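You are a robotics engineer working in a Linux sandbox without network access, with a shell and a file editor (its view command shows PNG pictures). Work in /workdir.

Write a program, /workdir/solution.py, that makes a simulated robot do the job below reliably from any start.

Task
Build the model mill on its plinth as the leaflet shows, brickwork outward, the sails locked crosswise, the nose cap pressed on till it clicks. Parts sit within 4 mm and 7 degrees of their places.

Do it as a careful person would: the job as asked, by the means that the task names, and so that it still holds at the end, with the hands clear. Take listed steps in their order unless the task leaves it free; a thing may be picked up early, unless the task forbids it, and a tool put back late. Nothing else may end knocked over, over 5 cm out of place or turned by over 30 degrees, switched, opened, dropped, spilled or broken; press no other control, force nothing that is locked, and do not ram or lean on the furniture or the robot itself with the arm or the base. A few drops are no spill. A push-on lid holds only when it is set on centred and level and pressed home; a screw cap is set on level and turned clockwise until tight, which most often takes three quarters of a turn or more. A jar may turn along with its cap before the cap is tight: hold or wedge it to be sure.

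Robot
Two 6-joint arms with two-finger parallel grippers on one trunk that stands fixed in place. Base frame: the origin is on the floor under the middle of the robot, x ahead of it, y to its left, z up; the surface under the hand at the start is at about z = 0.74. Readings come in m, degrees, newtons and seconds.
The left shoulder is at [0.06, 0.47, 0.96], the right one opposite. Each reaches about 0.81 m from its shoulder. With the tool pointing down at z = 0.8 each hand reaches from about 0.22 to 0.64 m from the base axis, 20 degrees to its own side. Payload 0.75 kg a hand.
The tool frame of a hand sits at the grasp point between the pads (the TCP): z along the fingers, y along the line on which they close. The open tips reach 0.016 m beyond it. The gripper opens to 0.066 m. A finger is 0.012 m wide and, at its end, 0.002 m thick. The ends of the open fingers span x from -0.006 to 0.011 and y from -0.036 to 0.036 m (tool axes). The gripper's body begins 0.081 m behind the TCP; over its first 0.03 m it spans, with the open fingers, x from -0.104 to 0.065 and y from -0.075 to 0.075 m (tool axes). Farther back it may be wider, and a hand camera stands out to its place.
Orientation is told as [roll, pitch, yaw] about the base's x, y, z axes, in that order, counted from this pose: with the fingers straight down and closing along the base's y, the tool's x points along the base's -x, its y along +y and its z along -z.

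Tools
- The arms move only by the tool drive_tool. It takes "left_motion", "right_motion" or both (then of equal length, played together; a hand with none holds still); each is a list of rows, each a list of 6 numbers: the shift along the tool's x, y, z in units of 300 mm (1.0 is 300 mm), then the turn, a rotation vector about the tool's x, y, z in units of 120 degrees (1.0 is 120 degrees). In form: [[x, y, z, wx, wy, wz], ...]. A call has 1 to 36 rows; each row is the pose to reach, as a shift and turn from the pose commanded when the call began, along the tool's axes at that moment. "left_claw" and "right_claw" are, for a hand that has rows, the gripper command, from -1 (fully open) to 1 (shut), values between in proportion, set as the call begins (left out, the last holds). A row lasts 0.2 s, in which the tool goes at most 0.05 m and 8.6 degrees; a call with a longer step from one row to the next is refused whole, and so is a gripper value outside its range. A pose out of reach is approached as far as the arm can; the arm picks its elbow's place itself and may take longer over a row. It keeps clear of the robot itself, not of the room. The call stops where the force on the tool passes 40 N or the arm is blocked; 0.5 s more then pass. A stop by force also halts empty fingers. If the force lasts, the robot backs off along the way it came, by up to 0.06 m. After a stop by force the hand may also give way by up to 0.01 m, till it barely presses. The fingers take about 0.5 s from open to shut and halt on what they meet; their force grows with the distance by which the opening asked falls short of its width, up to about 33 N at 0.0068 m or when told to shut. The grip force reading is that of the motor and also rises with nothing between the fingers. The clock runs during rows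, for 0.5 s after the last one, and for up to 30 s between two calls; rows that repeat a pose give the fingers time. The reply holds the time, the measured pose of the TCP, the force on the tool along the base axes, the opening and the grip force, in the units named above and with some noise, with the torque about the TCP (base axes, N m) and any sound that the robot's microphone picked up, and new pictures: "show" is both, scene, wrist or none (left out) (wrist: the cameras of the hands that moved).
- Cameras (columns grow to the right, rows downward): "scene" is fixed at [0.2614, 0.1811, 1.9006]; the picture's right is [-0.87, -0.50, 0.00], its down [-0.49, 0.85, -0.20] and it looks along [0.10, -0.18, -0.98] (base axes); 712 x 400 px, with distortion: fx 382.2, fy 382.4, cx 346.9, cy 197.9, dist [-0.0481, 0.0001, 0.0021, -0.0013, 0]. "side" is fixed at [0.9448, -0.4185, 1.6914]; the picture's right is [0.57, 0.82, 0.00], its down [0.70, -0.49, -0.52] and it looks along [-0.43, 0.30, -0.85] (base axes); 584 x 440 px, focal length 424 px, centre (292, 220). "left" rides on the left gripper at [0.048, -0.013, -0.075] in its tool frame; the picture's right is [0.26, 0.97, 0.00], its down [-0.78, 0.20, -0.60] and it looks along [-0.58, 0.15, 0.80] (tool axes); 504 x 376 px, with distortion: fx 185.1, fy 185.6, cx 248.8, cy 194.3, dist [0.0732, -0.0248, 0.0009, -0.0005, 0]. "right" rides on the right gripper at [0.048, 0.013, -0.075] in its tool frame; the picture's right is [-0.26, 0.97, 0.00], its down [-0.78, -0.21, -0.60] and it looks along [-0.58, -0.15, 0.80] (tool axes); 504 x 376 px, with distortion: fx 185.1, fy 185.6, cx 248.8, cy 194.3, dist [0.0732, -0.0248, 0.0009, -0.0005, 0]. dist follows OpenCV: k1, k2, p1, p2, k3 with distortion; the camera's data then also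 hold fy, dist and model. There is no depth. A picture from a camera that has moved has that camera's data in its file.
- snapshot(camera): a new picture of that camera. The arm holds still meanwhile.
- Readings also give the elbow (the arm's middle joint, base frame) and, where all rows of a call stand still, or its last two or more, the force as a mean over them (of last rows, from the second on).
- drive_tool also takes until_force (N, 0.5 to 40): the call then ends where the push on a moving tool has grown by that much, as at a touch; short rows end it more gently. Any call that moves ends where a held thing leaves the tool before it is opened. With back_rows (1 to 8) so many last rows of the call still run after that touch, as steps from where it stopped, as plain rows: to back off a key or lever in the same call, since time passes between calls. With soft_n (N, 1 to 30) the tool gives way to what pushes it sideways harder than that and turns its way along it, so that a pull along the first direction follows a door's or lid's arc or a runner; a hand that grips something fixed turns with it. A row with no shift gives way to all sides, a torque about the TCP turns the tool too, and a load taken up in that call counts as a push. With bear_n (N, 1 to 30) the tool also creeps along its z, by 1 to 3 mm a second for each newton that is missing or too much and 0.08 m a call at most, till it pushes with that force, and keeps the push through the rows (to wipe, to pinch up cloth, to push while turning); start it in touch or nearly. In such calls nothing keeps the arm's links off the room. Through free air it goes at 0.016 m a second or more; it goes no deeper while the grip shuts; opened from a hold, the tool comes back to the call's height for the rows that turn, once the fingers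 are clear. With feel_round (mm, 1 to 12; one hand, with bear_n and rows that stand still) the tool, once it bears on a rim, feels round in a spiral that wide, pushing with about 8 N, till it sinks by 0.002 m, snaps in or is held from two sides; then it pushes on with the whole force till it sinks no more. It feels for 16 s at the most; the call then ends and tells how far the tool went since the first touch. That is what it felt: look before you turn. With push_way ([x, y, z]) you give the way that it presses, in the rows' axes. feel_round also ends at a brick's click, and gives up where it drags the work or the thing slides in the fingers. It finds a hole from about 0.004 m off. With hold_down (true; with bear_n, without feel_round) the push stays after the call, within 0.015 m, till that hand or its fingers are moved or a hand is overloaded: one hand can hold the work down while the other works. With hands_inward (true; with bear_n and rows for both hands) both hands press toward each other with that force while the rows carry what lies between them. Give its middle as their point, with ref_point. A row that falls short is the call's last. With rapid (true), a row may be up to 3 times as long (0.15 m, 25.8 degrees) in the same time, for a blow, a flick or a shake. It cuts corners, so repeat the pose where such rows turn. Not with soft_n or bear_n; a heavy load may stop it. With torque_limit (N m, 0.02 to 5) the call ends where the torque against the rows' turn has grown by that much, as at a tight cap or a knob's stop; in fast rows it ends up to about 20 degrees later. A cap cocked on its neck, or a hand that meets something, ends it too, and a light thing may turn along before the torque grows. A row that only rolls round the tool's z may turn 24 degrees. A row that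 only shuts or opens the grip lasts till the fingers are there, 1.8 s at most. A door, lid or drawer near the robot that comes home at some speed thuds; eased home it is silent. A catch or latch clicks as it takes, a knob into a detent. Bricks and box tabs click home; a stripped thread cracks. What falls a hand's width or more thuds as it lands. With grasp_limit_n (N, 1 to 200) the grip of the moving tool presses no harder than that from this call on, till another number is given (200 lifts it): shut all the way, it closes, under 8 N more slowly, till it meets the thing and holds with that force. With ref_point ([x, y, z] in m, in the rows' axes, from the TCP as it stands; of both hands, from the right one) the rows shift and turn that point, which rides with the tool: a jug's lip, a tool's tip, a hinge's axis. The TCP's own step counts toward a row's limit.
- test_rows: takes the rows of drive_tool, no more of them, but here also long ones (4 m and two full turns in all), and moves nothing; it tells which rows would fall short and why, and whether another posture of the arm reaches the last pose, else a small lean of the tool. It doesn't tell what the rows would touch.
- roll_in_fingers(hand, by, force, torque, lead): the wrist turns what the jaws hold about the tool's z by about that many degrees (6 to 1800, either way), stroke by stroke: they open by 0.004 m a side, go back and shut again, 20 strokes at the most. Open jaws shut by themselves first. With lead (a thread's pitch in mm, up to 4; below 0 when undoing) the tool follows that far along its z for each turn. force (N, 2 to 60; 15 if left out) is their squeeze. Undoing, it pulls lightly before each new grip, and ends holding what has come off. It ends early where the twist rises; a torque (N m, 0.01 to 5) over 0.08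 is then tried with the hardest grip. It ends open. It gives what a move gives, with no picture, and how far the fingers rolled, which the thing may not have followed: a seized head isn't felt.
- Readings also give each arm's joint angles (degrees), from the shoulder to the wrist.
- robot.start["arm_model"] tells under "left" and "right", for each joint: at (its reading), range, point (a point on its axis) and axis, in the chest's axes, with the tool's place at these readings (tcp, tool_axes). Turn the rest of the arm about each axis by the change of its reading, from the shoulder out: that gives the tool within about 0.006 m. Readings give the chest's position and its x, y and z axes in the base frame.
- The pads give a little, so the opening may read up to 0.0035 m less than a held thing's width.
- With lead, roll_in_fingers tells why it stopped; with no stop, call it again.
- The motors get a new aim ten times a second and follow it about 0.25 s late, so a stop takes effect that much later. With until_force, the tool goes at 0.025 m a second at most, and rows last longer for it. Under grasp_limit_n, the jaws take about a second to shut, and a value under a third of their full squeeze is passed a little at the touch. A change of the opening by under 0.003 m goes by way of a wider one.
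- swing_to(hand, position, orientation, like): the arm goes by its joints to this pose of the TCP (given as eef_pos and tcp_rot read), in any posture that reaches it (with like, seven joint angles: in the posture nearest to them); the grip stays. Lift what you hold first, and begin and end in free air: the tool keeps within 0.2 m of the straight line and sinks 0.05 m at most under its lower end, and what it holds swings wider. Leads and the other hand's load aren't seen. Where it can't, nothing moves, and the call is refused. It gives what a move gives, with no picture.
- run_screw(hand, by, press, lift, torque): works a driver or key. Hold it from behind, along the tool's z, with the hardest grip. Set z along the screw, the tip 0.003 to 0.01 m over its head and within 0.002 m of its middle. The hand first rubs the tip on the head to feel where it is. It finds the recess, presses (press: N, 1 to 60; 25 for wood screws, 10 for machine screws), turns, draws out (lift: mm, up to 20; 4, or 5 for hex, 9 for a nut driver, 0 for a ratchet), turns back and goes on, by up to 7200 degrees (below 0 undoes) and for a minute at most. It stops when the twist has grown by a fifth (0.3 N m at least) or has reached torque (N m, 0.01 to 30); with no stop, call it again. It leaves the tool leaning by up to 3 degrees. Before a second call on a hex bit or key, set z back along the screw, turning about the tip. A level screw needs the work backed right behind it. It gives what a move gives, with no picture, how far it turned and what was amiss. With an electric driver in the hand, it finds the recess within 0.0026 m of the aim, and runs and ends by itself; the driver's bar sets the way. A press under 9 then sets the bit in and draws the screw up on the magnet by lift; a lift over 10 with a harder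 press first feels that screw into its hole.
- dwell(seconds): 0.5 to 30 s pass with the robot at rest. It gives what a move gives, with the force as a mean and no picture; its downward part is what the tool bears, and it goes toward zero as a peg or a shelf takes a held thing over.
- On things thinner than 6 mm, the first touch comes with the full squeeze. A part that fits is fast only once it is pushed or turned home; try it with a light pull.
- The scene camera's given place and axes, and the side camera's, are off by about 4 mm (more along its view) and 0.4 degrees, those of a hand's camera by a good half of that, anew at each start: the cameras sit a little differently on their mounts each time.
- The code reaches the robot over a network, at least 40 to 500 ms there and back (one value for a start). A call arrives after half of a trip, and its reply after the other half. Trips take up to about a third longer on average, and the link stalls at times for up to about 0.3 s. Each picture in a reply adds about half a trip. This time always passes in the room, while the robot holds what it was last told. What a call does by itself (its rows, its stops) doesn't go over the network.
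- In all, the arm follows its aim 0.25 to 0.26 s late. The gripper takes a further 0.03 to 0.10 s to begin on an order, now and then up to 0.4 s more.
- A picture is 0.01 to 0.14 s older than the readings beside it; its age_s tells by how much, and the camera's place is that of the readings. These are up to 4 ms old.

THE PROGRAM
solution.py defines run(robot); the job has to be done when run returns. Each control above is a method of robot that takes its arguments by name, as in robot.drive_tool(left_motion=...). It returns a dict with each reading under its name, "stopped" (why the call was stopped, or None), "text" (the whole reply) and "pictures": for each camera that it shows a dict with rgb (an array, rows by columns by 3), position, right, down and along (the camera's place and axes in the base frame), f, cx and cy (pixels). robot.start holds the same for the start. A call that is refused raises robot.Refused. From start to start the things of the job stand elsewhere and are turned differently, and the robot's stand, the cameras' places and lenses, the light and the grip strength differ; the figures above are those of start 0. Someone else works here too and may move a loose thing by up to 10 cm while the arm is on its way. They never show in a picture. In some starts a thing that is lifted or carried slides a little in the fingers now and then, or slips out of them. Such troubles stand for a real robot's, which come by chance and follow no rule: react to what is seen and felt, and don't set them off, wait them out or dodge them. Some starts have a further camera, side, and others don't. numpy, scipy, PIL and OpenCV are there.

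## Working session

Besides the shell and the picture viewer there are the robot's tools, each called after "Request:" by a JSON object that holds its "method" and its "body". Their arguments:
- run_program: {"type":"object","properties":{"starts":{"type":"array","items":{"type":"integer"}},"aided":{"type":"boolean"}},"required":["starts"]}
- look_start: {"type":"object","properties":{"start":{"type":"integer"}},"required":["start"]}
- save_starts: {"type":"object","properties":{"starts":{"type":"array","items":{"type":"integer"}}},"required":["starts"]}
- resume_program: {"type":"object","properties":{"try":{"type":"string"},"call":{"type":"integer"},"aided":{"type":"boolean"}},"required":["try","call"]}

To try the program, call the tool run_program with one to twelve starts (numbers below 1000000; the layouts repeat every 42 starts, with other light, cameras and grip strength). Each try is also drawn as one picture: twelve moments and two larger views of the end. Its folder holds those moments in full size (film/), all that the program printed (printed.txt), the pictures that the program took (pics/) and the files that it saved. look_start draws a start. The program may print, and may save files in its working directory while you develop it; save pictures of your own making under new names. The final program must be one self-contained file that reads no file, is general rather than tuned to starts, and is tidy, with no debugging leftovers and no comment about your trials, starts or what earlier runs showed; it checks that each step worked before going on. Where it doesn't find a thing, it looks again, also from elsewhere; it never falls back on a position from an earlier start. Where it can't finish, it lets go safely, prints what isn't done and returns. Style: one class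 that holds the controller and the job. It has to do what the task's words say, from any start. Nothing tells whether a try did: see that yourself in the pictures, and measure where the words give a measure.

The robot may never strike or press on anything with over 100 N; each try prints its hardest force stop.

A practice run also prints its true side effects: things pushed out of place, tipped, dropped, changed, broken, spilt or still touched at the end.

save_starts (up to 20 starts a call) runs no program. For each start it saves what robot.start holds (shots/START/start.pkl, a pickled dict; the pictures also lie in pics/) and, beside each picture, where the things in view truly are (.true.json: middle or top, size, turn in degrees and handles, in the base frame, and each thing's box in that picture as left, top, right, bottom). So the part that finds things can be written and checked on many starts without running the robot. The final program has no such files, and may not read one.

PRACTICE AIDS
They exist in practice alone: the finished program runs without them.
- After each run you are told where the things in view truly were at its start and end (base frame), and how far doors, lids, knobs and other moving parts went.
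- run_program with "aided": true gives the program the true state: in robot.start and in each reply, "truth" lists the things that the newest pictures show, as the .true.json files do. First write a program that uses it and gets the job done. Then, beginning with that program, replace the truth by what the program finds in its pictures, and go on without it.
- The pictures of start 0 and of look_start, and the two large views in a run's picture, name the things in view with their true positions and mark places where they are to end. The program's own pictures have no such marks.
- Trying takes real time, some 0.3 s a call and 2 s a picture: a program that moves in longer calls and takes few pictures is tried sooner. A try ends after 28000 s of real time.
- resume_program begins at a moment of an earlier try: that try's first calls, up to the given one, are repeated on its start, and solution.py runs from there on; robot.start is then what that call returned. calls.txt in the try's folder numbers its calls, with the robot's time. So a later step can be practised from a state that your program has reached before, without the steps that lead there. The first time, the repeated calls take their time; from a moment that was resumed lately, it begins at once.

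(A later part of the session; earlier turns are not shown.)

Request:
{"method": "run_program", "body": {"starts": [1463,4055,6716,4668,9543,7367,8852,5764,7883,2438,4824,8288]}}

```text
start 1463: the program ran to its end; ended at 2107 s after 1230 calls; force stops 0; side effects: none; picture: runs/037_start1463/film.png
truly, at the start (base frame, m): door wall middle [0.37, 0.315, 0.782], turned -30.0 degrees; window wall middle [0.37, 0.215, 0.782], turned -30.0 degrees; window wall middle [0.37, 0.265, 0.782], turned -30.0 degrees; window wall middle [0.37, 0.365, 0.782], turned -30.0 degrees; doorstep block middle [0.325, 0.508, 0.752], turned 91.0 degrees; gallery deck middle [0.501, 0.384, 0.768], turned -71.0 degrees; gallery railing middle [0.38, -0.205, 0.768], turned 0.0 degrees; gallery railing middle [0.38, -0.25, 0.768], turned 0.0 degrees; gallery railing middle [0.38, -0.295, 0.768], turned 0.0 degrees; gallery railing middle [0.38, -0.34, 0.768], turned 0.0 degrees; wide storey middle [0.344, 0.132, 0.778], turned -37.0 degrees; medium storey middle [0.374, -0.151, 0.778], turned 164.0 degrees; narrow storey middle [0.461, 0.178, 0.778], turned 57.0 degrees; mill head middle [0.509, -0.1, 0.767], turned -90.0 degrees; mill roof middle [0.672, 0.331, 0.759], turned -122.0 degrees; mill fantail middle [0.61, 0.005, 0.775], turned -90.0 degrees
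truly, at the end (base frame, m): door wall middle [0.446, 0.045, 0.786], turned -90.0 degrees; window wall middle [0.485, 0.006, 0.786], turned 0.0 degrees; window wall middle [0.485, 0.084, 0.786], turned 180.0 degrees; doorstep block middle [0.428, 0.045, 0.768], turned -90.0 degrees; gallery deck middle [0.487, 0.045, 0.826], turned 0.0 degrees; gallery railing middle [0.488, 0.104, 0.833], turned 0.0 degrees; gallery railing middle [0.429, 0.045, 0.833], turned -90.0 degrees; gallery railing middle [0.487, -0.014, 0.833], turned -180.0 degrees; gallery railing middle [0.546, 0.045, 0.833], turned -90.0 degrees; wide storey middle [0.488, 0.045, 0.852], turned 180.0 degrees; medium storey middle [0.488, 0.045, 0.889], turned 90.0 degrees; narrow storey middle [0.488, 0.045, 0.926], turned 90.0 degrees; mill head middle [0.481, 0.046, 0.952], turned -90.0 degrees; mill roof middle [0.487, 0.045, 0.976], turned 90.0 degrees; mill fantail middle [0.541, 0.045, 0.973], turned 0.0 degrees; thrust bead middle [0.453, 0.046, 0.957], turned -90.0 degrees
Trying again: the left railing does not go in.
Trying again: the left railing does not go in.
The mill is built.

start 4055: the program ran to its end; ended at 1851 s after 961 calls; force stops 0; side effects: none; picture: runs/037_start4055/film.png
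truly, at the start (base frame, m): door wall middle [0.37, 0.265, 0.782], turned -30.0 degrees; window wall middle [0.37, 0.165, 0.782], turned -30.0 degrees; window wall middle [0.37, 0.215, 0.782], turned -30.0 degrees; window wall middle [0.37, 0.315, 0.782], turned -30.0 degrees; doorstep block middle [0.388, 0.46, 0.752], turned -143.0 degrees; gallery deck middle [0.524, 0.292, 0.768], turned -67.0 degrees; gallery railing middle [0.38, -0.255, 0.768], turned 0.0 degrees; gallery railing middle [0.38, -0.3, 0.768], turned 0.0 degrees; gallery railing middle [0.38, -0.345, 0.768], turned 0.0 degrees; gallery railing middle [0.38, -0.39, 0.768], turned 0.0 degrees; wide storey middle [0.59, 0.16, 0.778], turned -90.0 degrees; medium storey middle [0.324, -0.037, 0.778], turned 105.0 degrees; narrow storey middle [0.459, 0.142, 0.778], turned -43.0 degrees; mill head middle [0.509, -0.15, 0.767], turned -90.0 degrees; mill roof middle [0.61, 0.06, 0.771], turned 0.0 degrees; mill fantail middle [0.61, -0.045, 0.775], turned -90.0 degrees
truly, at the end (base frame, m): door wall middle [0.446, -0.005, 0.786], turned -90.0 degrees; window wall middle [0.485, -0.044, 0.786], turned 0.0 degrees; window wall middle [0.485, 0.034, 0.786], turned 180.0 degrees; window wall middle [0.524, -0.005, 0.786], turned 90.0 degrees; doorstep block middle [0.427, -0.005, 0.768], turned -90.0 degrees; gallery deck middle [0.485, -0.005, 0.826], turned -91.0 degrees; gallery railing middle [0.544, -0.007, 0.833], turned 89.0 degrees; gallery railing middle [0.486, 0.054, 0.833], turned 179.0 degrees; gallery railing middle [0.426, -0.004, 0.833], turned -91.0 degrees; gallery railing middle [0.484, -0.064, 0.833], turned 179.0 degrees; wide storey middle [0.486, -0.005, 0.852], turned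 179.0 degrees; medium storey middle [0.486, -0.005, 0.889], turned 179.0 degrees; narrow storey middle [0.486, -0.006, 0.926], turned 89.0 degrees; mill head middle [0.479, -0.006, 0.952], turned -91.0 degrees; mill roof middle [0.486, -0.006, 0.976], turned 89.0 degrees; mill fantail middle [0.54, -0.006, 0.972], turned 179.0 degrees
The mill is built.

start 6716: the program ran to its end; ended at 1660 s after 992 calls; force stops 0; side effects: none; picture: runs/037_start6716/film.png
truly, at the start (base frame, m): door wall middle [0.32, 0.315, 0.782], turned -30.0 degrees; window wall middle [0.32, 0.215, 0.782], turned -30.0 degrees; window wall middle [0.32, 0.265, 0.782], turned -30.0 degrees; window wall middle [0.32, 0.365, 0.782], turned -30.0 degrees; doorstep block middle [0.405, 0.262, 0.763], turned -72.0 degrees; gallery deck middle [0.468, 0.388, 0.768], turned 69.0 degrees; gallery railing middle [0.33, -0.205, 0.768], turned 0.0 degrees; gallery railing middle [0.33, -0.25, 0.768], turned 0.0 degrees; gallery railing middle [0.33, -0.295, 0.768], turned 0.0 degrees; gallery railing middle [0.33, -0.34, 0.768], turned 0.0 degrees; wide storey middle [0.611, 0.314, 0.775], turned -11.0 degrees; medium storey middle [0.32, -0.115, 0.778], turned -90.0 degrees; narrow storey middle [0.312, 0.055, 0.778], turned -157.0 degrees; mill head middle [0.459, -0.1, 0.767], turned -90.0 degrees; mill roof middle [0.519, 0.181, 0.77], turned 174.0 degrees; mill fantail middle [0.56, 0.005, 0.775], turned -90.0 degrees
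truly, at the end (base frame, m): door wall middle [0.396, 0.045, 0.786], turned -90.0 degrees; window wall middle [0.436, 0.006, 0.786], turned 0.0 degrees; window wall middle [0.475, 0.045, 0.786], turned 90.0 degrees; window wall middle [0.436, 0.084, 0.786], turned 180.0 degrees; doorstep block middle [0.378, 0.045, 0.768], turned -90.0 degrees; gallery deck middle [0.436, 0.045, 0.826], turned -90.0 degrees; gallery railing middle [0.495, 0.046, 0.833], turned -90.0 degrees; gallery railing middle [0.377, 0.046, 0.833], turned -89.0 degrees; gallery railing middle [0.436, -0.013, 0.833], turned -180.0 degrees; gallery railing middle [0.436, 0.104, 0.833], turned 0.0 degrees; wide storey middle [0.436, 0.046, 0.852], turned -91.0 degrees; medium storey middle [0.436, 0.046, 0.889], turned 89.0 degrees; narrow storey middle [0.436, 0.046, 0.926], turned 179.0 degrees; mill head middle [0.429, 0.046, 0.952], turned -91.0 degrees; mill roof middle [0.436, 0.046, 0.976], turned -91.0 degrees; mill fantail middle [0.49, 0.045, 0.972], turned 179.0 degrees
The mill is built.

start 4668: the program ran to its end; ended at 2505 s after 987 calls; force stops 0; side effects: none; picture: runs/037_start4668/film.png
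truly, at the start (base frame, m): door wall middle [0.37, 0.315, 0.782], turned -30.0 degrees; window wall middle [0.37, 0.215, 0.782], turned -30.0 degrees; window wall middle [0.37, 0.265, 0.782], turned -30.0 degrees; window wall middle [0.37, 0.365, 0.782], turned -30.0 degrees; doorstep block middle [0.416, 0.152, 0.763], turned 155.0 degrees; gallery deck middle [0.557, 0.45, 0.768], turned 32.0 degrees; gallery railing middle [0.38, -0.205, 0.768], turned 0.0 degrees; gallery railing middle [0.38, -0.25, 0.768], turned 0.0 degrees; gallery railing middle [0.38, -0.295, 0.768], turned 0.0 degrees; gallery railing middle [0.38, -0.34, 0.768], turned 0.0 degrees; wide storey middle [0.469, 0.308, 0.778], turned 90.0 degrees; medium storey middle [0.35, -0.086, 0.778], turned 87.0 degrees; narrow storey middle [0.452, 0.23, 0.778], turned -19.0 degrees; mill head middle [0.509, -0.1, 0.767], turned -90.0 degrees; mill roof middle [0.622, 0.199, 0.77], turned -6.0 degrees; mill fantail middle [0.61, 0.005, 0.775], turned -90.0 degrees
truly, at the end (base frame, m): window wall middle [0.524, 0.045, 0.786], turned 90.0 degrees; window wall middle [0.485, 0.084, 0.786], turned -180.0 degrees; doorstep block middle [0.427, 0.045, 0.768], turned -90.0 degrees; gallery deck middle [0.485, 0.045, 0.826], turned 90.0 degrees; gallery railing middle [0.485, 0.104, 0.833], turned 0.0 degrees; gallery railing middle [0.544, 0.046, 0.833], turned -89.0 degrees; gallery railing middle [0.38, -0.295, 0.768], turned 0.0 degrees; gallery railing middle [0.486, -0.014, 0.833], turned -180.0 degrees; wide storey middle [0.469, 0.308, 0.778], turned 90.0 degrees; medium storey middle [0.35, -0.086, 0.778], turned 87.0 degrees; narrow storey middle [0.452, 0.23, 0.778], turned -19.0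 degrees; mill head middle [0.509, -0.1, 0.767], turned -90.0 degrees; mill roof middle [0.622, 0.199, 0.77], turned -6.0 degrees; mill fantail middle [0.436, 0.369, 0.753], turned -22.0 degrees; thrust bead middle [0.557, 0.188, 0.757], turned -41.0 degrees; brown sail stock middle [0.634, -0.323, 0.762], turned -147.0 degrees
Trying again: the door wall has swung in the fingers.
Trying again: the right railing does not sit in its place.
Trying again: the right railing was not found.
Trying again: no grasp was found for the right railing.
Trying again: the right railing was not found.
Trying again: the right railing was not found.
Trying again: the right railing was not found.
Trying again: the right railing was not found.
Trying again: the right railing was not found.
Trying again: the right railing was not found.
Trying again: no grasp was found for the right railing.
Trying again: the right railing is not where the hand is.
Trying again: the right railing was not found.
Trying again: the right railing was not found.
Trying again: no grasp was found for the right railing.
Trying again: the right railing was not found.
Not done: the right railing, the front railing, the wide storey, the medium storey, the narrow storey, the head, the fantail, the roof, the ring, the dark sail, the light sail, the nose cap, truing the tower.

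start 9543: the program ran to its end; ended at 2400 s after 1203 calls; force stops 0; side effects: none; picture: runs/037_start9543/film.png
truly, at the start (base frame, m): door wall middle [0.32, 0.265, 0.782], turned -30.0 degrees; window wall middle [0.32, 0.165, 0.782], turned -30.0 degrees; window wall middle [0.32, 0.215, 0.782], turned -30.0 degrees; window wall middle [0.32, 0.315, 0.782], turned -30.0 degrees; doorstep block middle [0.393, 0.355, 0.763], turned -13.0 degrees; gallery deck middle [0.561, 0.372, 0.768], turned 84.0 degrees; gallery railing middle [0.33, -0.255, 0.768], turned 0.0 degrees; gallery railing middle [0.33, -0.3, 0.768], turned 0.0 degrees; gallery railing middle [0.33, -0.345, 0.768], turned 0.0 degrees; gallery railing middle [0.33, -0.39, 0.768], turned 0.0 degrees; wide storey middle [0.536, 0.134, 0.778], turned -166.0 degrees; medium storey middle [0.319, -0.123, 0.778], turned -173.0 degrees; narrow storey middle [0.447, 0.184, 0.778], turned -112.0 degrees; mill head middle [0.459, -0.15, 0.767], turned -90.0 degrees; mill roof middle [0.56, 0.06, 0.771], turned 0.0 degrees; mill fantail middle [0.56, -0.045, 0.775], turned -90.0 degrees
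truly, at the end (base frame, m): door wall middle [0.396, -0.005, 0.787], turned -90.0 degrees; window wall middle [0.435, -0.044, 0.786], turned 0.0 degrees; window wall middle [0.435, 0.034, 0.786], turned 180.0 degrees; window wall middle [0.475, -0.005, 0.786], turned 90.0 degrees; doorstep block middle [0.378, -0.005, 0.768], turned -90.0 degrees; gallery deck middle [0.436, -0.005, 0.826], turned 90.0 degrees; gallery railing middle [0.436, 0.054, 0.833], turned 180.0 degrees; gallery railing middle [0.377, -0.005, 0.833], turned 90.0 degrees; gallery railing middle [0.436, -0.064, 0.833], turned 0.0 degrees; gallery railing middle [0.495, -0.005, 0.833], turned -90.0 degrees; wide storey middle [0.437, -0.005, 0.853], turned 90.0 degrees; medium storey middle [0.437, -0.005, 0.89], turned 90.0 degrees; narrow storey middle [0.437, -0.006, 0.927], turned 180.0 degrees; mill head middle [0.43, -0.006, 0.952], turned -91.0 degrees; mill roof middle [0.437, -0.006, 0.977], turned 89.0 degrees; mill fantail middle [0.491, -0.007, 0.972], turned 179.0 degrees
Trying again: the deck left the left hand.
Trying again: the light sail does not go home.
Trying again: the nose cap does not sit in its place.
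The mill is built.

start 7367: the program ran to its end; ended at 1665 s after 1016 calls; force stops 0; side effects: none; picture: runs/037_start7367/film.png
truly, at the start (base frame, m): door wall middle [0.32, 0.265, 0.782], turned -30.0 degrees; window wall middle [0.32, 0.165, 0.782], turned -30.0 degrees; window wall middle [0.32, 0.215, 0.782], turned -30.0 degrees; window wall middle [0.32, 0.315, 0.782], turned -30.0 degrees; doorstep block middle [0.315, 0.102, 0.763], turned -149.0 degrees; gallery deck middle [0.461, 0.425, 0.766], turned -63.0 degrees; gallery railing middle [0.33, -0.255, 0.768], turned 0.0 degrees; gallery railing middle [0.33, -0.3, 0.768], turned 0.0 degrees; gallery railing middle [0.33, -0.345, 0.768], turned 0.0 degrees; gallery railing middle [0.33, -0.39, 0.768], turned 0.0 degrees; wide storey middle [0.439, 0.265, 0.778], turned -152.0 degrees; medium storey middle [0.285, -0.207, 0.778], turned -108.0 degrees; narrow storey middle [0.442, 0.123, 0.778], turned -143.0 degrees; mill head middle [0.459, -0.15, 0.767], turned -90.0 degrees; mill roof middle [0.56, 0.06, 0.771], turned 0.0 degrees; mill fantail middle [0.56, -0.045, 0.775], turned -90.0 degrees
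truly, at the end (base frame, m): window wall middle [0.436, -0.044, 0.786], turned 0.0 degrees; window wall middle [0.435, 0.034, 0.786], turned -180.0 degrees; doorstep block middle [0.378, -0.006, 0.768], turned -90.0 degrees; gallery deck middle [0.437, -0.005, 0.826], turned 90.0 degrees; gallery railing middle [0.437, -0.064, 0.833], turned 0.0 degrees; gallery railing middle [0.378, -0.005, 0.833], turned 90.0 degrees; gallery railing middle [0.436, 0.054, 0.833], turned -180.0 degrees; gallery railing middle [0.496, -0.005, 0.833], turned -90.0 degrees; wide storey middle [0.437, -0.005, 0.852], turned 0.0 degrees; medium storey middle [0.437, -0.005, 0.889], turned 90.0 degrees; narrow storey middle [0.437, -0.006, 0.926], turned -90.0 degrees; mill head middle [0.431, -0.006, 0.952], turned -90.0 degrees; mill roof middle [0.437, -0.006, 0.976], turned 90.0 degrees; mill fantail middle [0.491, -0.006, 0.973], turned -180.0 degrees; thrust bead middle [0.403, -0.006, 0.957], turned -90.0 degrees; brown sail stock middle [0.386, -0.006, 0.957], turned 88.0 degrees
The mill is built.

start 8852: the program ran to its end; ended at 2215 s after 1240 calls; force stops 0; side effects: none; picture: runs/037_start8852/film.png
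truly, at the start (base frame, m): door wall middle [0.42, 0.265, 0.782], turned -30.0 degrees; window wall middle [0.42, 0.165, 0.782], turned -30.0 degrees; window wall middle [0.42, 0.215, 0.782], turned -30.0 degrees; window wall middle [0.42, 0.315, 0.782], turned -30.0 degrees; doorstep block middle [0.56, 0.427, 0.752], turned 131.0 degrees; gallery deck middle [0.6, 0.295, 0.768], turned -90.0 degrees; gallery railing middle [0.43, -0.255, 0.768], turned 0.0 degrees; gallery railing middle [0.43, -0.3, 0.768], turned 0.0 degrees; gallery railing middle [0.43, -0.345, 0.768], turned 0.0 degrees; gallery railing middle [0.43, -0.39, 0.768], turned 0.0 degrees; wide storey middle [0.625, 0.143, 0.778], turned 1.0 degrees; medium storey middle [0.363, -0.024, 0.778], turned -3.0 degrees; narrow storey middle [0.554, 0.188, 0.778], turned 99.0 degrees; mill head middle [0.559, -0.15, 0.767], turned -90.0 degrees; mill roof middle [0.711, 0.247, 0.759], turned -94.0 degrees; mill fantail middle [0.66, -0.045, 0.775], turned -90.0 degrees
truly, at the end (base frame, m): door wall middle [0.496, -0.004, 0.786], turned -90.0 degrees; window wall middle [0.535, 0.035, 0.786], turned 180.0 degrees; window wall middle [0.574, -0.005, 0.786], turned 90.0 degrees; window wall middle [0.535, -0.043, 0.786], turned 0.0 degrees; doorstep block middle [0.477, -0.004, 0.768], turned -90.0 degrees; gallery deck middle [0.536, -0.004, 0.826], turned -90.0 degrees; gallery railing middle [0.477, -0.004, 0.833], turned -90.0 degrees; gallery railing middle [0.536, -0.063, 0.833], turned 180.0 degrees; gallery railing middle [0.537, 0.055, 0.833], turned 0.0 degrees; gallery railing middle [0.595, -0.005, 0.833], turned -90.0 degrees; wide storey middle [0.536, -0.004, 0.852], turned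 -1.0 degrees; medium storey middle [0.536, -0.004, 0.889], turned -91.0 degrees; narrow storey middle [0.535, -0.004, 0.926], turned 90.0 degrees; mill head middle [0.529, -0.005, 0.952], turned -90.0 degrees; mill roof middle [0.535, -0.004, 0.976], turned -90.0 degrees; mill fantail middle [0.589, -0.005, 0.972], turned 0.0 degrees
Trying again: the back railing does not sit in its place.
The mill is built.

start 5764: the program ran to its end; ended at 2445 s after 1269 calls; force stops 0; side effects: none; picture: runs/037_start5764/film.png
truly, at the start (base frame, m): door wall middle [0.42, 0.265, 0.782], turned -30.0 degrees; window wall middle [0.42, 0.165, 0.782], turned -30.0 degrees; window wall middle [0.42, 0.215, 0.782], turned -30.0 degrees; window wall middle [0.42, 0.315, 0.782], turned -30.0 degrees; doorstep block middle [0.334, 0.426, 0.751], turned 97.0 degrees; gallery deck middle [0.588, 0.318, 0.768], turned -147.0 degrees; gallery railing middle [0.43, -0.255, 0.768], turned 0.0 degrees; gallery railing middle [0.43, -0.3, 0.768], turned 0.0 degrees; gallery railing middle [0.43, -0.345, 0.768], turned 0.0 degrees; gallery railing middle [0.43, -0.39, 0.768], turned 0.0 degrees; wide storey middle [0.383, -0.017, 0.778], turned -135.0 degrees; medium storey middle [0.357, -0.153, 0.778], turned 162.0 degrees; narrow storey middle [0.54, 0.16, 0.778], turned -90.0 degrees; mill head middle [0.559, -0.15, 0.767], turned -90.0 degrees; mill roof middle [0.655, 0.02, 0.771], turned -25.0 degrees; mill fantail middle [0.66, -0.045, 0.775], turned -90.0 degrees
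truly, at the end (base frame, m): door wall middle [0.496, -0.005, 0.786], turned -90.0 degrees; window wall middle [0.575, -0.005, 0.787], turned 90.0 degrees; window wall middle [0.535, -0.044, 0.786], turned 0.0 degrees; doorstep block middle [0.478, -0.005, 0.768], turned -90.0 degrees; gallery deck middle [0.537, -0.005, 0.826], turned 180.0 degrees; gallery railing middle [0.596, -0.004, 0.833], turned 90.0 degrees; gallery railing middle [0.478, -0.005, 0.833], turned -90.0 degrees; gallery railing middle [0.537, -0.064, 0.833], turned 180.0 degrees; gallery railing middle [0.537, 0.054, 0.833], turned 0.0 degrees; wide storey middle [0.537, -0.004, 0.852], turned -90.0 degrees; medium storey middle [0.537, -0.004, 0.889], turned 90.0 degrees; narrow storey middle [0.536, -0.004, 0.926], turned 0.0 degrees; mill head middle [0.53, -0.004, 0.952], turned -90.0 degrees; mill roof middle [0.536, -0.004, 0.976], turned -90.0 degrees; mill fantail middle [0.59, -0.004, 0.973], turned -180.0 degrees; thrust bead middle [0.502, -0.004, 0.957], turned 90.0 degrees
Trying again: the right window wall does not sit in its place.
Trying again: the back railing is not where the hand is.
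Trying again: the back railing has swung in the fingers.
Trying again: the light sail has swung in the fingers.
Trying again: the light sail does not go home.
The mill is built.

start 7883: the program ran to its end; ended at 2133 s after 1064 calls; force stops 0; side effects: none; picture: runs/037_start7883/film.png
truly, at the start (base frame, m): door wall middle [0.42, 0.265, 0.782], turned -30.0 degrees; window wall middle [0.42, 0.165, 0.782], turned -30.0 degrees; window wall middle [0.42, 0.215, 0.782], turned -30.0 degrees; window wall middle [0.42, 0.315, 0.782], turned -30.0 degrees; doorstep block middle [0.433, 0.111, 0.763], turned -6.0 degrees; gallery deck middle [0.636, 0.359, 0.768], turned -137.0 degrees; gallery railing middle [0.43, -0.255, 0.768], turned 0.0 degrees; gallery railing middle [0.43, -0.3, 0.768], turned 0.0 degrees; gallery railing middle [0.43, -0.345, 0.768], turned 0.0 degrees; gallery railing middle [0.43, -0.39, 0.768], turned 0.0 degrees; wide storey middle [0.64, 0.16, 0.778], turned -90.0 degrees; medium storey middle [0.385, -0.126, 0.778], turned 103.0 degrees; narrow storey middle [0.37, 0.032, 0.778], turned 6.0 degrees; mill head middle [0.559, -0.15, 0.767], turned -90.0 degrees; mill roof middle [0.66, 0.06, 0.771], turned 0.0 degrees; mill fantail middle [0.66, -0.045, 0.775], turned -90.0 degrees
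truly, at the end (base frame, m): door wall middle [0.496, -0.005, 0.786], turned -90.0 degrees; window wall middle [0.535, -0.044, 0.786], turned 0.0 degrees; window wall middle [0.535, 0.034, 0.786], turned -180.0 degrees; window wall middle [0.575, -0.005, 0.787], turned 90.0 degrees; doorstep block middle [0.477, -0.005, 0.768], turned -90.0 degrees; gallery deck middle [0.537, -0.004, 0.826], turned -180.0 degrees; gallery railing middle [0.596, -0.004, 0.833], turned 90.0 degrees; gallery railing middle [0.478, -0.005, 0.833], turned -90.0 degrees; gallery railing middle [0.537, -0.063, 0.833], turned -180.0 degrees; gallery railing middle [0.536, 0.054, 0.833], turned 0.0 degrees; wide storey middle [0.536, -0.004, 0.852], turned -90.0 degrees; medium storey middle [0.536, -0.004, 0.889], turned -180.0 degrees; narrow storey middle [0.536, -0.005, 0.926], turned -90.0 degrees; mill head middle [0.529, -0.005, 0.952], turned -90.0 degrees; mill roof middle [0.535, -0.005, 0.976], turned 90.0 degrees; mill fantail middle [0.589, -0.004, 0.973], turned -180.0 degrees
Trying again: the ring does not go home.
The mill is built.

start 2438: the program ran to its end; ended at 2066 s after 1217 calls; force stops 0; side effects: none; picture: runs/037_start2438/film.png
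truly, at the start (base frame, m): door wall middle [0.42, 0.265, 0.782], turned -30.0 degrees; window wall middle [0.42, 0.165, 0.782], turned -30.0 degrees; window wall middle [0.42, 0.215, 0.782], turned -30.0 degrees; window wall middle [0.42, 0.315, 0.782], turned -30.0 degrees; doorstep block middle [0.475, 0.406, 0.763], turned -58.0 degrees; gallery deck middle [0.665, 0.343, 0.768], turned -165.0 degrees; gallery railing middle [0.43, -0.255, 0.768], turned 0.0 degrees; gallery railing middle [0.43, -0.3, 0.768], turned 0.0 degrees; gallery railing middle [0.43, -0.345, 0.768], turned 0.0 degrees; gallery railing middle [0.43, -0.39, 0.768], turned 0.0 degrees; wide storey middle [0.577, 0.119, 0.778], turned -176.0 degrees; medium storey middle [0.403, -0.452, 0.773], turned 55.0 degrees; narrow storey middle [0.491, 0.336, 0.778], turned -95.0 degrees; mill head middle [0.559, -0.15, 0.767], turned -90.0 degrees; mill roof middle [0.397, 0.1, 0.77], turned 85.0 degrees; mill fantail middle [0.66, -0.045, 0.775], turned -90.0 degrees
truly, at the end (base frame, m): door wall middle [0.496, -0.004, 0.786], turned -90.0 degrees; window wall middle [0.535, -0.043, 0.786], turned 0.0 degrees; window wall middle [0.535, 0.035, 0.786], turned -180.0 degrees; window wall middle [0.574, -0.004, 0.786], turned 90.0 degrees; doorstep block middle [0.477, -0.004, 0.768], turned -90.0 degrees; gallery deck middle [0.535, -0.004, 0.826], turned -90.0 degrees; gallery railing middle [0.535, 0.054, 0.833], turned 0.0 degrees; gallery railing middle [0.476, -0.004, 0.833], turned -90.0 degrees; gallery railing middle [0.535, -0.063, 0.833], turned 180.0 degrees; gallery railing middle [0.594, -0.005, 0.833], turned -90.0 degrees; wide storey middle [0.536, -0.004, 0.852],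 turned 179.0 degrees; medium storey middle [0.536, -0.004, 0.889], turned 179.0 degrees; narrow storey middle [0.536, -0.004, 0.926], turned 179.0 degrees; mill head middle [0.529, -0.004, 0.952], turned -90.0 degrees; mill roof middle [0.536, -0.004, 0.976], turned 90.0 degrees; mill fantail middle [0.59, -0.005, 0.972], turned -1.0 degrees
Trying again: the dark sail does not go home.
The mill is built.

start 4824: the program ran to its end; ended at 2148 s after 1080 calls; force stops 0; side effects: none; picture: runs/037_start4824/film.png
truly, at the start (base frame, m): door wall middle [0.37, 0.315, 0.782], turned -30.0 degrees; window wall middle [0.37, 0.215, 0.782], turned -30.0 degrees; window wall middle [0.37, 0.265, 0.782], turned -30.0 degrees; window wall middle [0.37, 0.365, 0.782], turned -30.0 degrees; doorstep block middle [0.288, 0.443, 0.754], turned -60.0 degrees; gallery deck middle [0.452, 0.504, 0.763], turned 109.0 degrees; gallery railing middle [0.38, -0.205, 0.768], turned 0.0 degrees; gallery railing middle [0.38, -0.25, 0.768], turned 0.0 degrees; gallery railing middle [0.38, -0.295, 0.768], turned 0.0 degrees; gallery railing middle [0.38, -0.34, 0.768], turned 0.0 degrees; wide storey middle [0.59, 0.21, 0.778], turned -90.0 degrees; medium storey middle [0.36, -0.077, 0.778], turned -141.0 degrees; narrow storey middle [0.489, 0.17, 0.778], turned 69.0 degrees; mill head middle [0.509, -0.1, 0.767], turned -90.0 degrees; mill roof middle [0.613, 0.061, 0.77], turned 67.0 degrees; mill fantail middle [0.61, 0.005, 0.775], turned -90.0 degrees
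truly, at the end (base frame, m): door wall middle [0.446, 0.045, 0.786], turned -90.0 degrees; window wall middle [0.486, 0.006, 0.786], turned 0.0 degrees; window wall middle [0.485, 0.084, 0.786], turned -180.0 degrees; window wall middle [0.524, 0.045, 0.786], turned 91.0 degrees; doorstep block middle [0.427, 0.045, 0.768], turned -90.0 degrees; gallery deck middle [0.486, 0.045, 0.826], turned 0.0 degrees; gallery railing middle [0.485, 0.104, 0.833], turned 0.0 degrees; gallery railing middle [0.427, 0.045, 0.833], turned -90.0 degrees; gallery railing middle [0.486, -0.013, 0.833], turned -179.0 degrees; gallery railing middle [0.545, 0.046, 0.833], turned -89.0 degrees; wide storey middle [0.486, 0.046, 0.852], turned -90.0 degrees; medium storey middle [0.485, 0.046, 0.889], turned -90.0 degrees; narrow storey middle [0.485, 0.046, 0.926], turned 180.0 degrees; mill head middle [0.478, 0.045, 0.952], turned -90.0 degrees; mill roof middle [0.485, 0.045, 0.976], turned 90.0 degrees; mill fantail middle [0.539, 0.045, 0.972], turned 0.0 degrees
The mill is built.

start 8288: the program ran to its end; ended at 2138 s after 1188 calls; force stops 0; side effects: none; picture: runs/037_start8288/film.png
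truly, at the start (base frame, m): door wall middle [0.42, 0.365, 0.782], turned -30.0 degrees; window wall middle [0.42, 0.265, 0.782], turned -30.0 degrees; window wall middle [0.42, 0.315, 0.782], turned -30.0 degrees; window wall middle [0.42, 0.415, 0.782], turned -30.0 degrees; doorstep block middle [0.463, 0.469, 0.763], turned 37.0 degrees; gallery deck middle [0.689, 0.41, 0.768], turned 3.0 degrees; gallery railing middle [0.43, -0.155, 0.768], turned 0.0 degrees; gallery railing middle [0.43, -0.2, 0.768], turned 0.0 degrees; gallery railing middle [0.43, -0.245, 0.768], turned 0.0 degrees; gallery railing middle [0.43, -0.29, 0.768], turned 0.0 degrees; wide storey middle [0.585, 0.286, 0.778], turned -48.0 degrees; medium storey middle [0.394, -0.101, 0.778], turned 87.0 degrees; narrow storey middle [0.529, 0.406, 0.778], turned -33.0 degrees; mill head middle [0.559, -0.05, 0.767], turned -90.0 degrees; mill roof middle [0.66, 0.16, 0.771], turned 0.0 degrees; mill fantail middle [0.66, 0.055, 0.775], turned -90.0 degrees
truly, at the end (base frame, m): door wall middle [0.496, 0.095, 0.786], turned -90.0 degrees; window wall middle [0.575, 0.095, 0.787], turned 90.0 degrees; window wall middle [0.535, 0.134, 0.786], turned 180.0 degrees; window wall middle [0.535, 0.056, 0.786], turned 0.0 degrees; doorstep block middle [0.477, 0.095, 0.768], turned -90.0 degrees; gallery deck middle [0.537, 0.095, 0.826], turned 0.0 degrees; gallery railing middle [0.478, 0.095, 0.833], turned 90.0 degrees; gallery railing middle [0.537, 0.154, 0.833], turned 0.0 degrees; gallery railing middle [0.537, 0.036, 0.833], turned 0.0 degrees; gallery railing middle [0.596, 0.095, 0.833], turned -90.0 degrees; wide storey middle [0.537, 0.095, 0.852], turned 0.0 degrees; medium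 storey middle [0.537, 0.095, 0.889], turned 180.0 degrees; narrow storey middle [0.536, 0.095, 0.926], turned 90.0 degrees; mill head middle [0.53, 0.095, 0.952], turned -90.0 degrees; mill roof middle [0.536, 0.094, 0.976], turned 90.0 degrees; mill fantail middle [0.59, 0.094, 0.973], turned 180.0 degrees
Trying again: the door wall has swung in the fingers.
Trying again: the front railing is not where the hand is.
Trying again: the light sail does not go home.
Trying again: the left arm has no free way.
The mill is built.
```

```bash
cd /workdir && cat dev/lasts.py | head -30; python3 dev/lasts.py 037; cp tmp/a.png tmp/lasts037.png; ls runs/037_start4668 runs/037_start4668/film; ls runs/037_start4668/pics | wc -l; cat tmp/sheet.py; cat dev/ends.py
```

```text
import cv2,glob,numpy as np,sys
ims=[]
for d in sorted(glob.glob(f'runs/{sys.argv[1]}_start*')):
    im=cv2.imread(sorted(glob.glob(d+'/film/*.png'))[-1]).astype(np.float32)
    b,g,r=im.transpose(2,0,1)
    m=cv2.blur(np.float32((g>1.35*r)&(g>1.2*b)&(g>35)),(61,61));y,x=np.unravel_index(m.argmax(),m.shape)
    im=cv2.copyMakeBorder(im,80,80,80,80,cv2.BORDER_CONSTANT)[y+10:y+150,x+10:x+150]
    im=cv2.resize(np.clip(im*1.35,0,255).astype(np.uint8),(420,420),interpolation=cv2.INTER_CUBIC);cv2.putText(im,d.split('start')[1],(5,22),0,0.8,(0,255,255),2);ims.append(im)
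while len(ims)%4: ims.append(ims[0]*0)
cv2.imwrite('tmp/a.png',np.vstack([np.hstack(ims[i:i+4]) for i in range(0,len(ims),4)]))
runs/037_start4668:
calls.txt
film
film.png
pics
printed.txt
solution.py

runs/037_start4668/film:
00_0s.png
01_90s.png
02_276s.png
03_661s.png
04_1009s.png
05_1379s.png
06_1693s.png
07_1836s.png
08_1988s.png
09_2189s.png
10_2353s.png
11_2505s.png
766
import cv2,glob,json,numpy as np,os,sys
d,lo,hi,out=sys.argv[1],int(sys.argv[2]),int(sys.argv[3]),sys.argv[4]
cols=int(sys.argv[5]) if len(sys.argv)>5 else 6; every=int(sys.argv[6]) if len(sys.argv)>6 else 1
num=lambda f:int(os.path.basename(f).split('_')[0])
fs=[f for f in sorted(glob.glob(f'runs/{d}/pics/*.png'),key=num) if lo<=num(f)<=hi][::every]
w=1680//cols;h=w*376//504;ims=[]
for f in fs:
    im=cv2.resize(cv2.imread(f),(w,h),interpolation=cv2.INTER_AREA); cv2.putText(im,os.path.basename(f)[:-4],(3,14),0,0.5,(0,255,255),1); ims.append(im)
while len(ims)%cols: ims.append(ims[0]*0)
cv2.imwrite(out,np.vstack([np.hstack(ims[i:i+cols]) for i in range(0,len(ims),cols)]));print(len(fs))
import sys,cv2,glob,numpy as np
run=sys.argv[1];I=[]
for d in sorted(glob.glob(f'runs/{run}_start*'),key=lambda d:int(d.split('start')[1])):
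    if len(sys.argv)>2 and d.split('start')[1] not in sys.argv[2:]:continue
    P=sorted(glob.glob(d+'/pics/*.png'),key=lambda f:int(f.split('/')[-1].split('_')[0]))[-2:]
    for f in P:
        i=cv2.imread(f);i=(255*(i/255)**.8).astype(np.uint8)[20:330,70:440];cv2.putText(i,d.split('start')[1],(5,20),0,.7,(0,255,255),2);I.append(i)
while len(I)%4:I.append(0*I[0])
cv2.imwrite('tmp/a.png',np.vstack([np.hstack(I[k:k+4]) for k in range(0,len(I),4)]))
```

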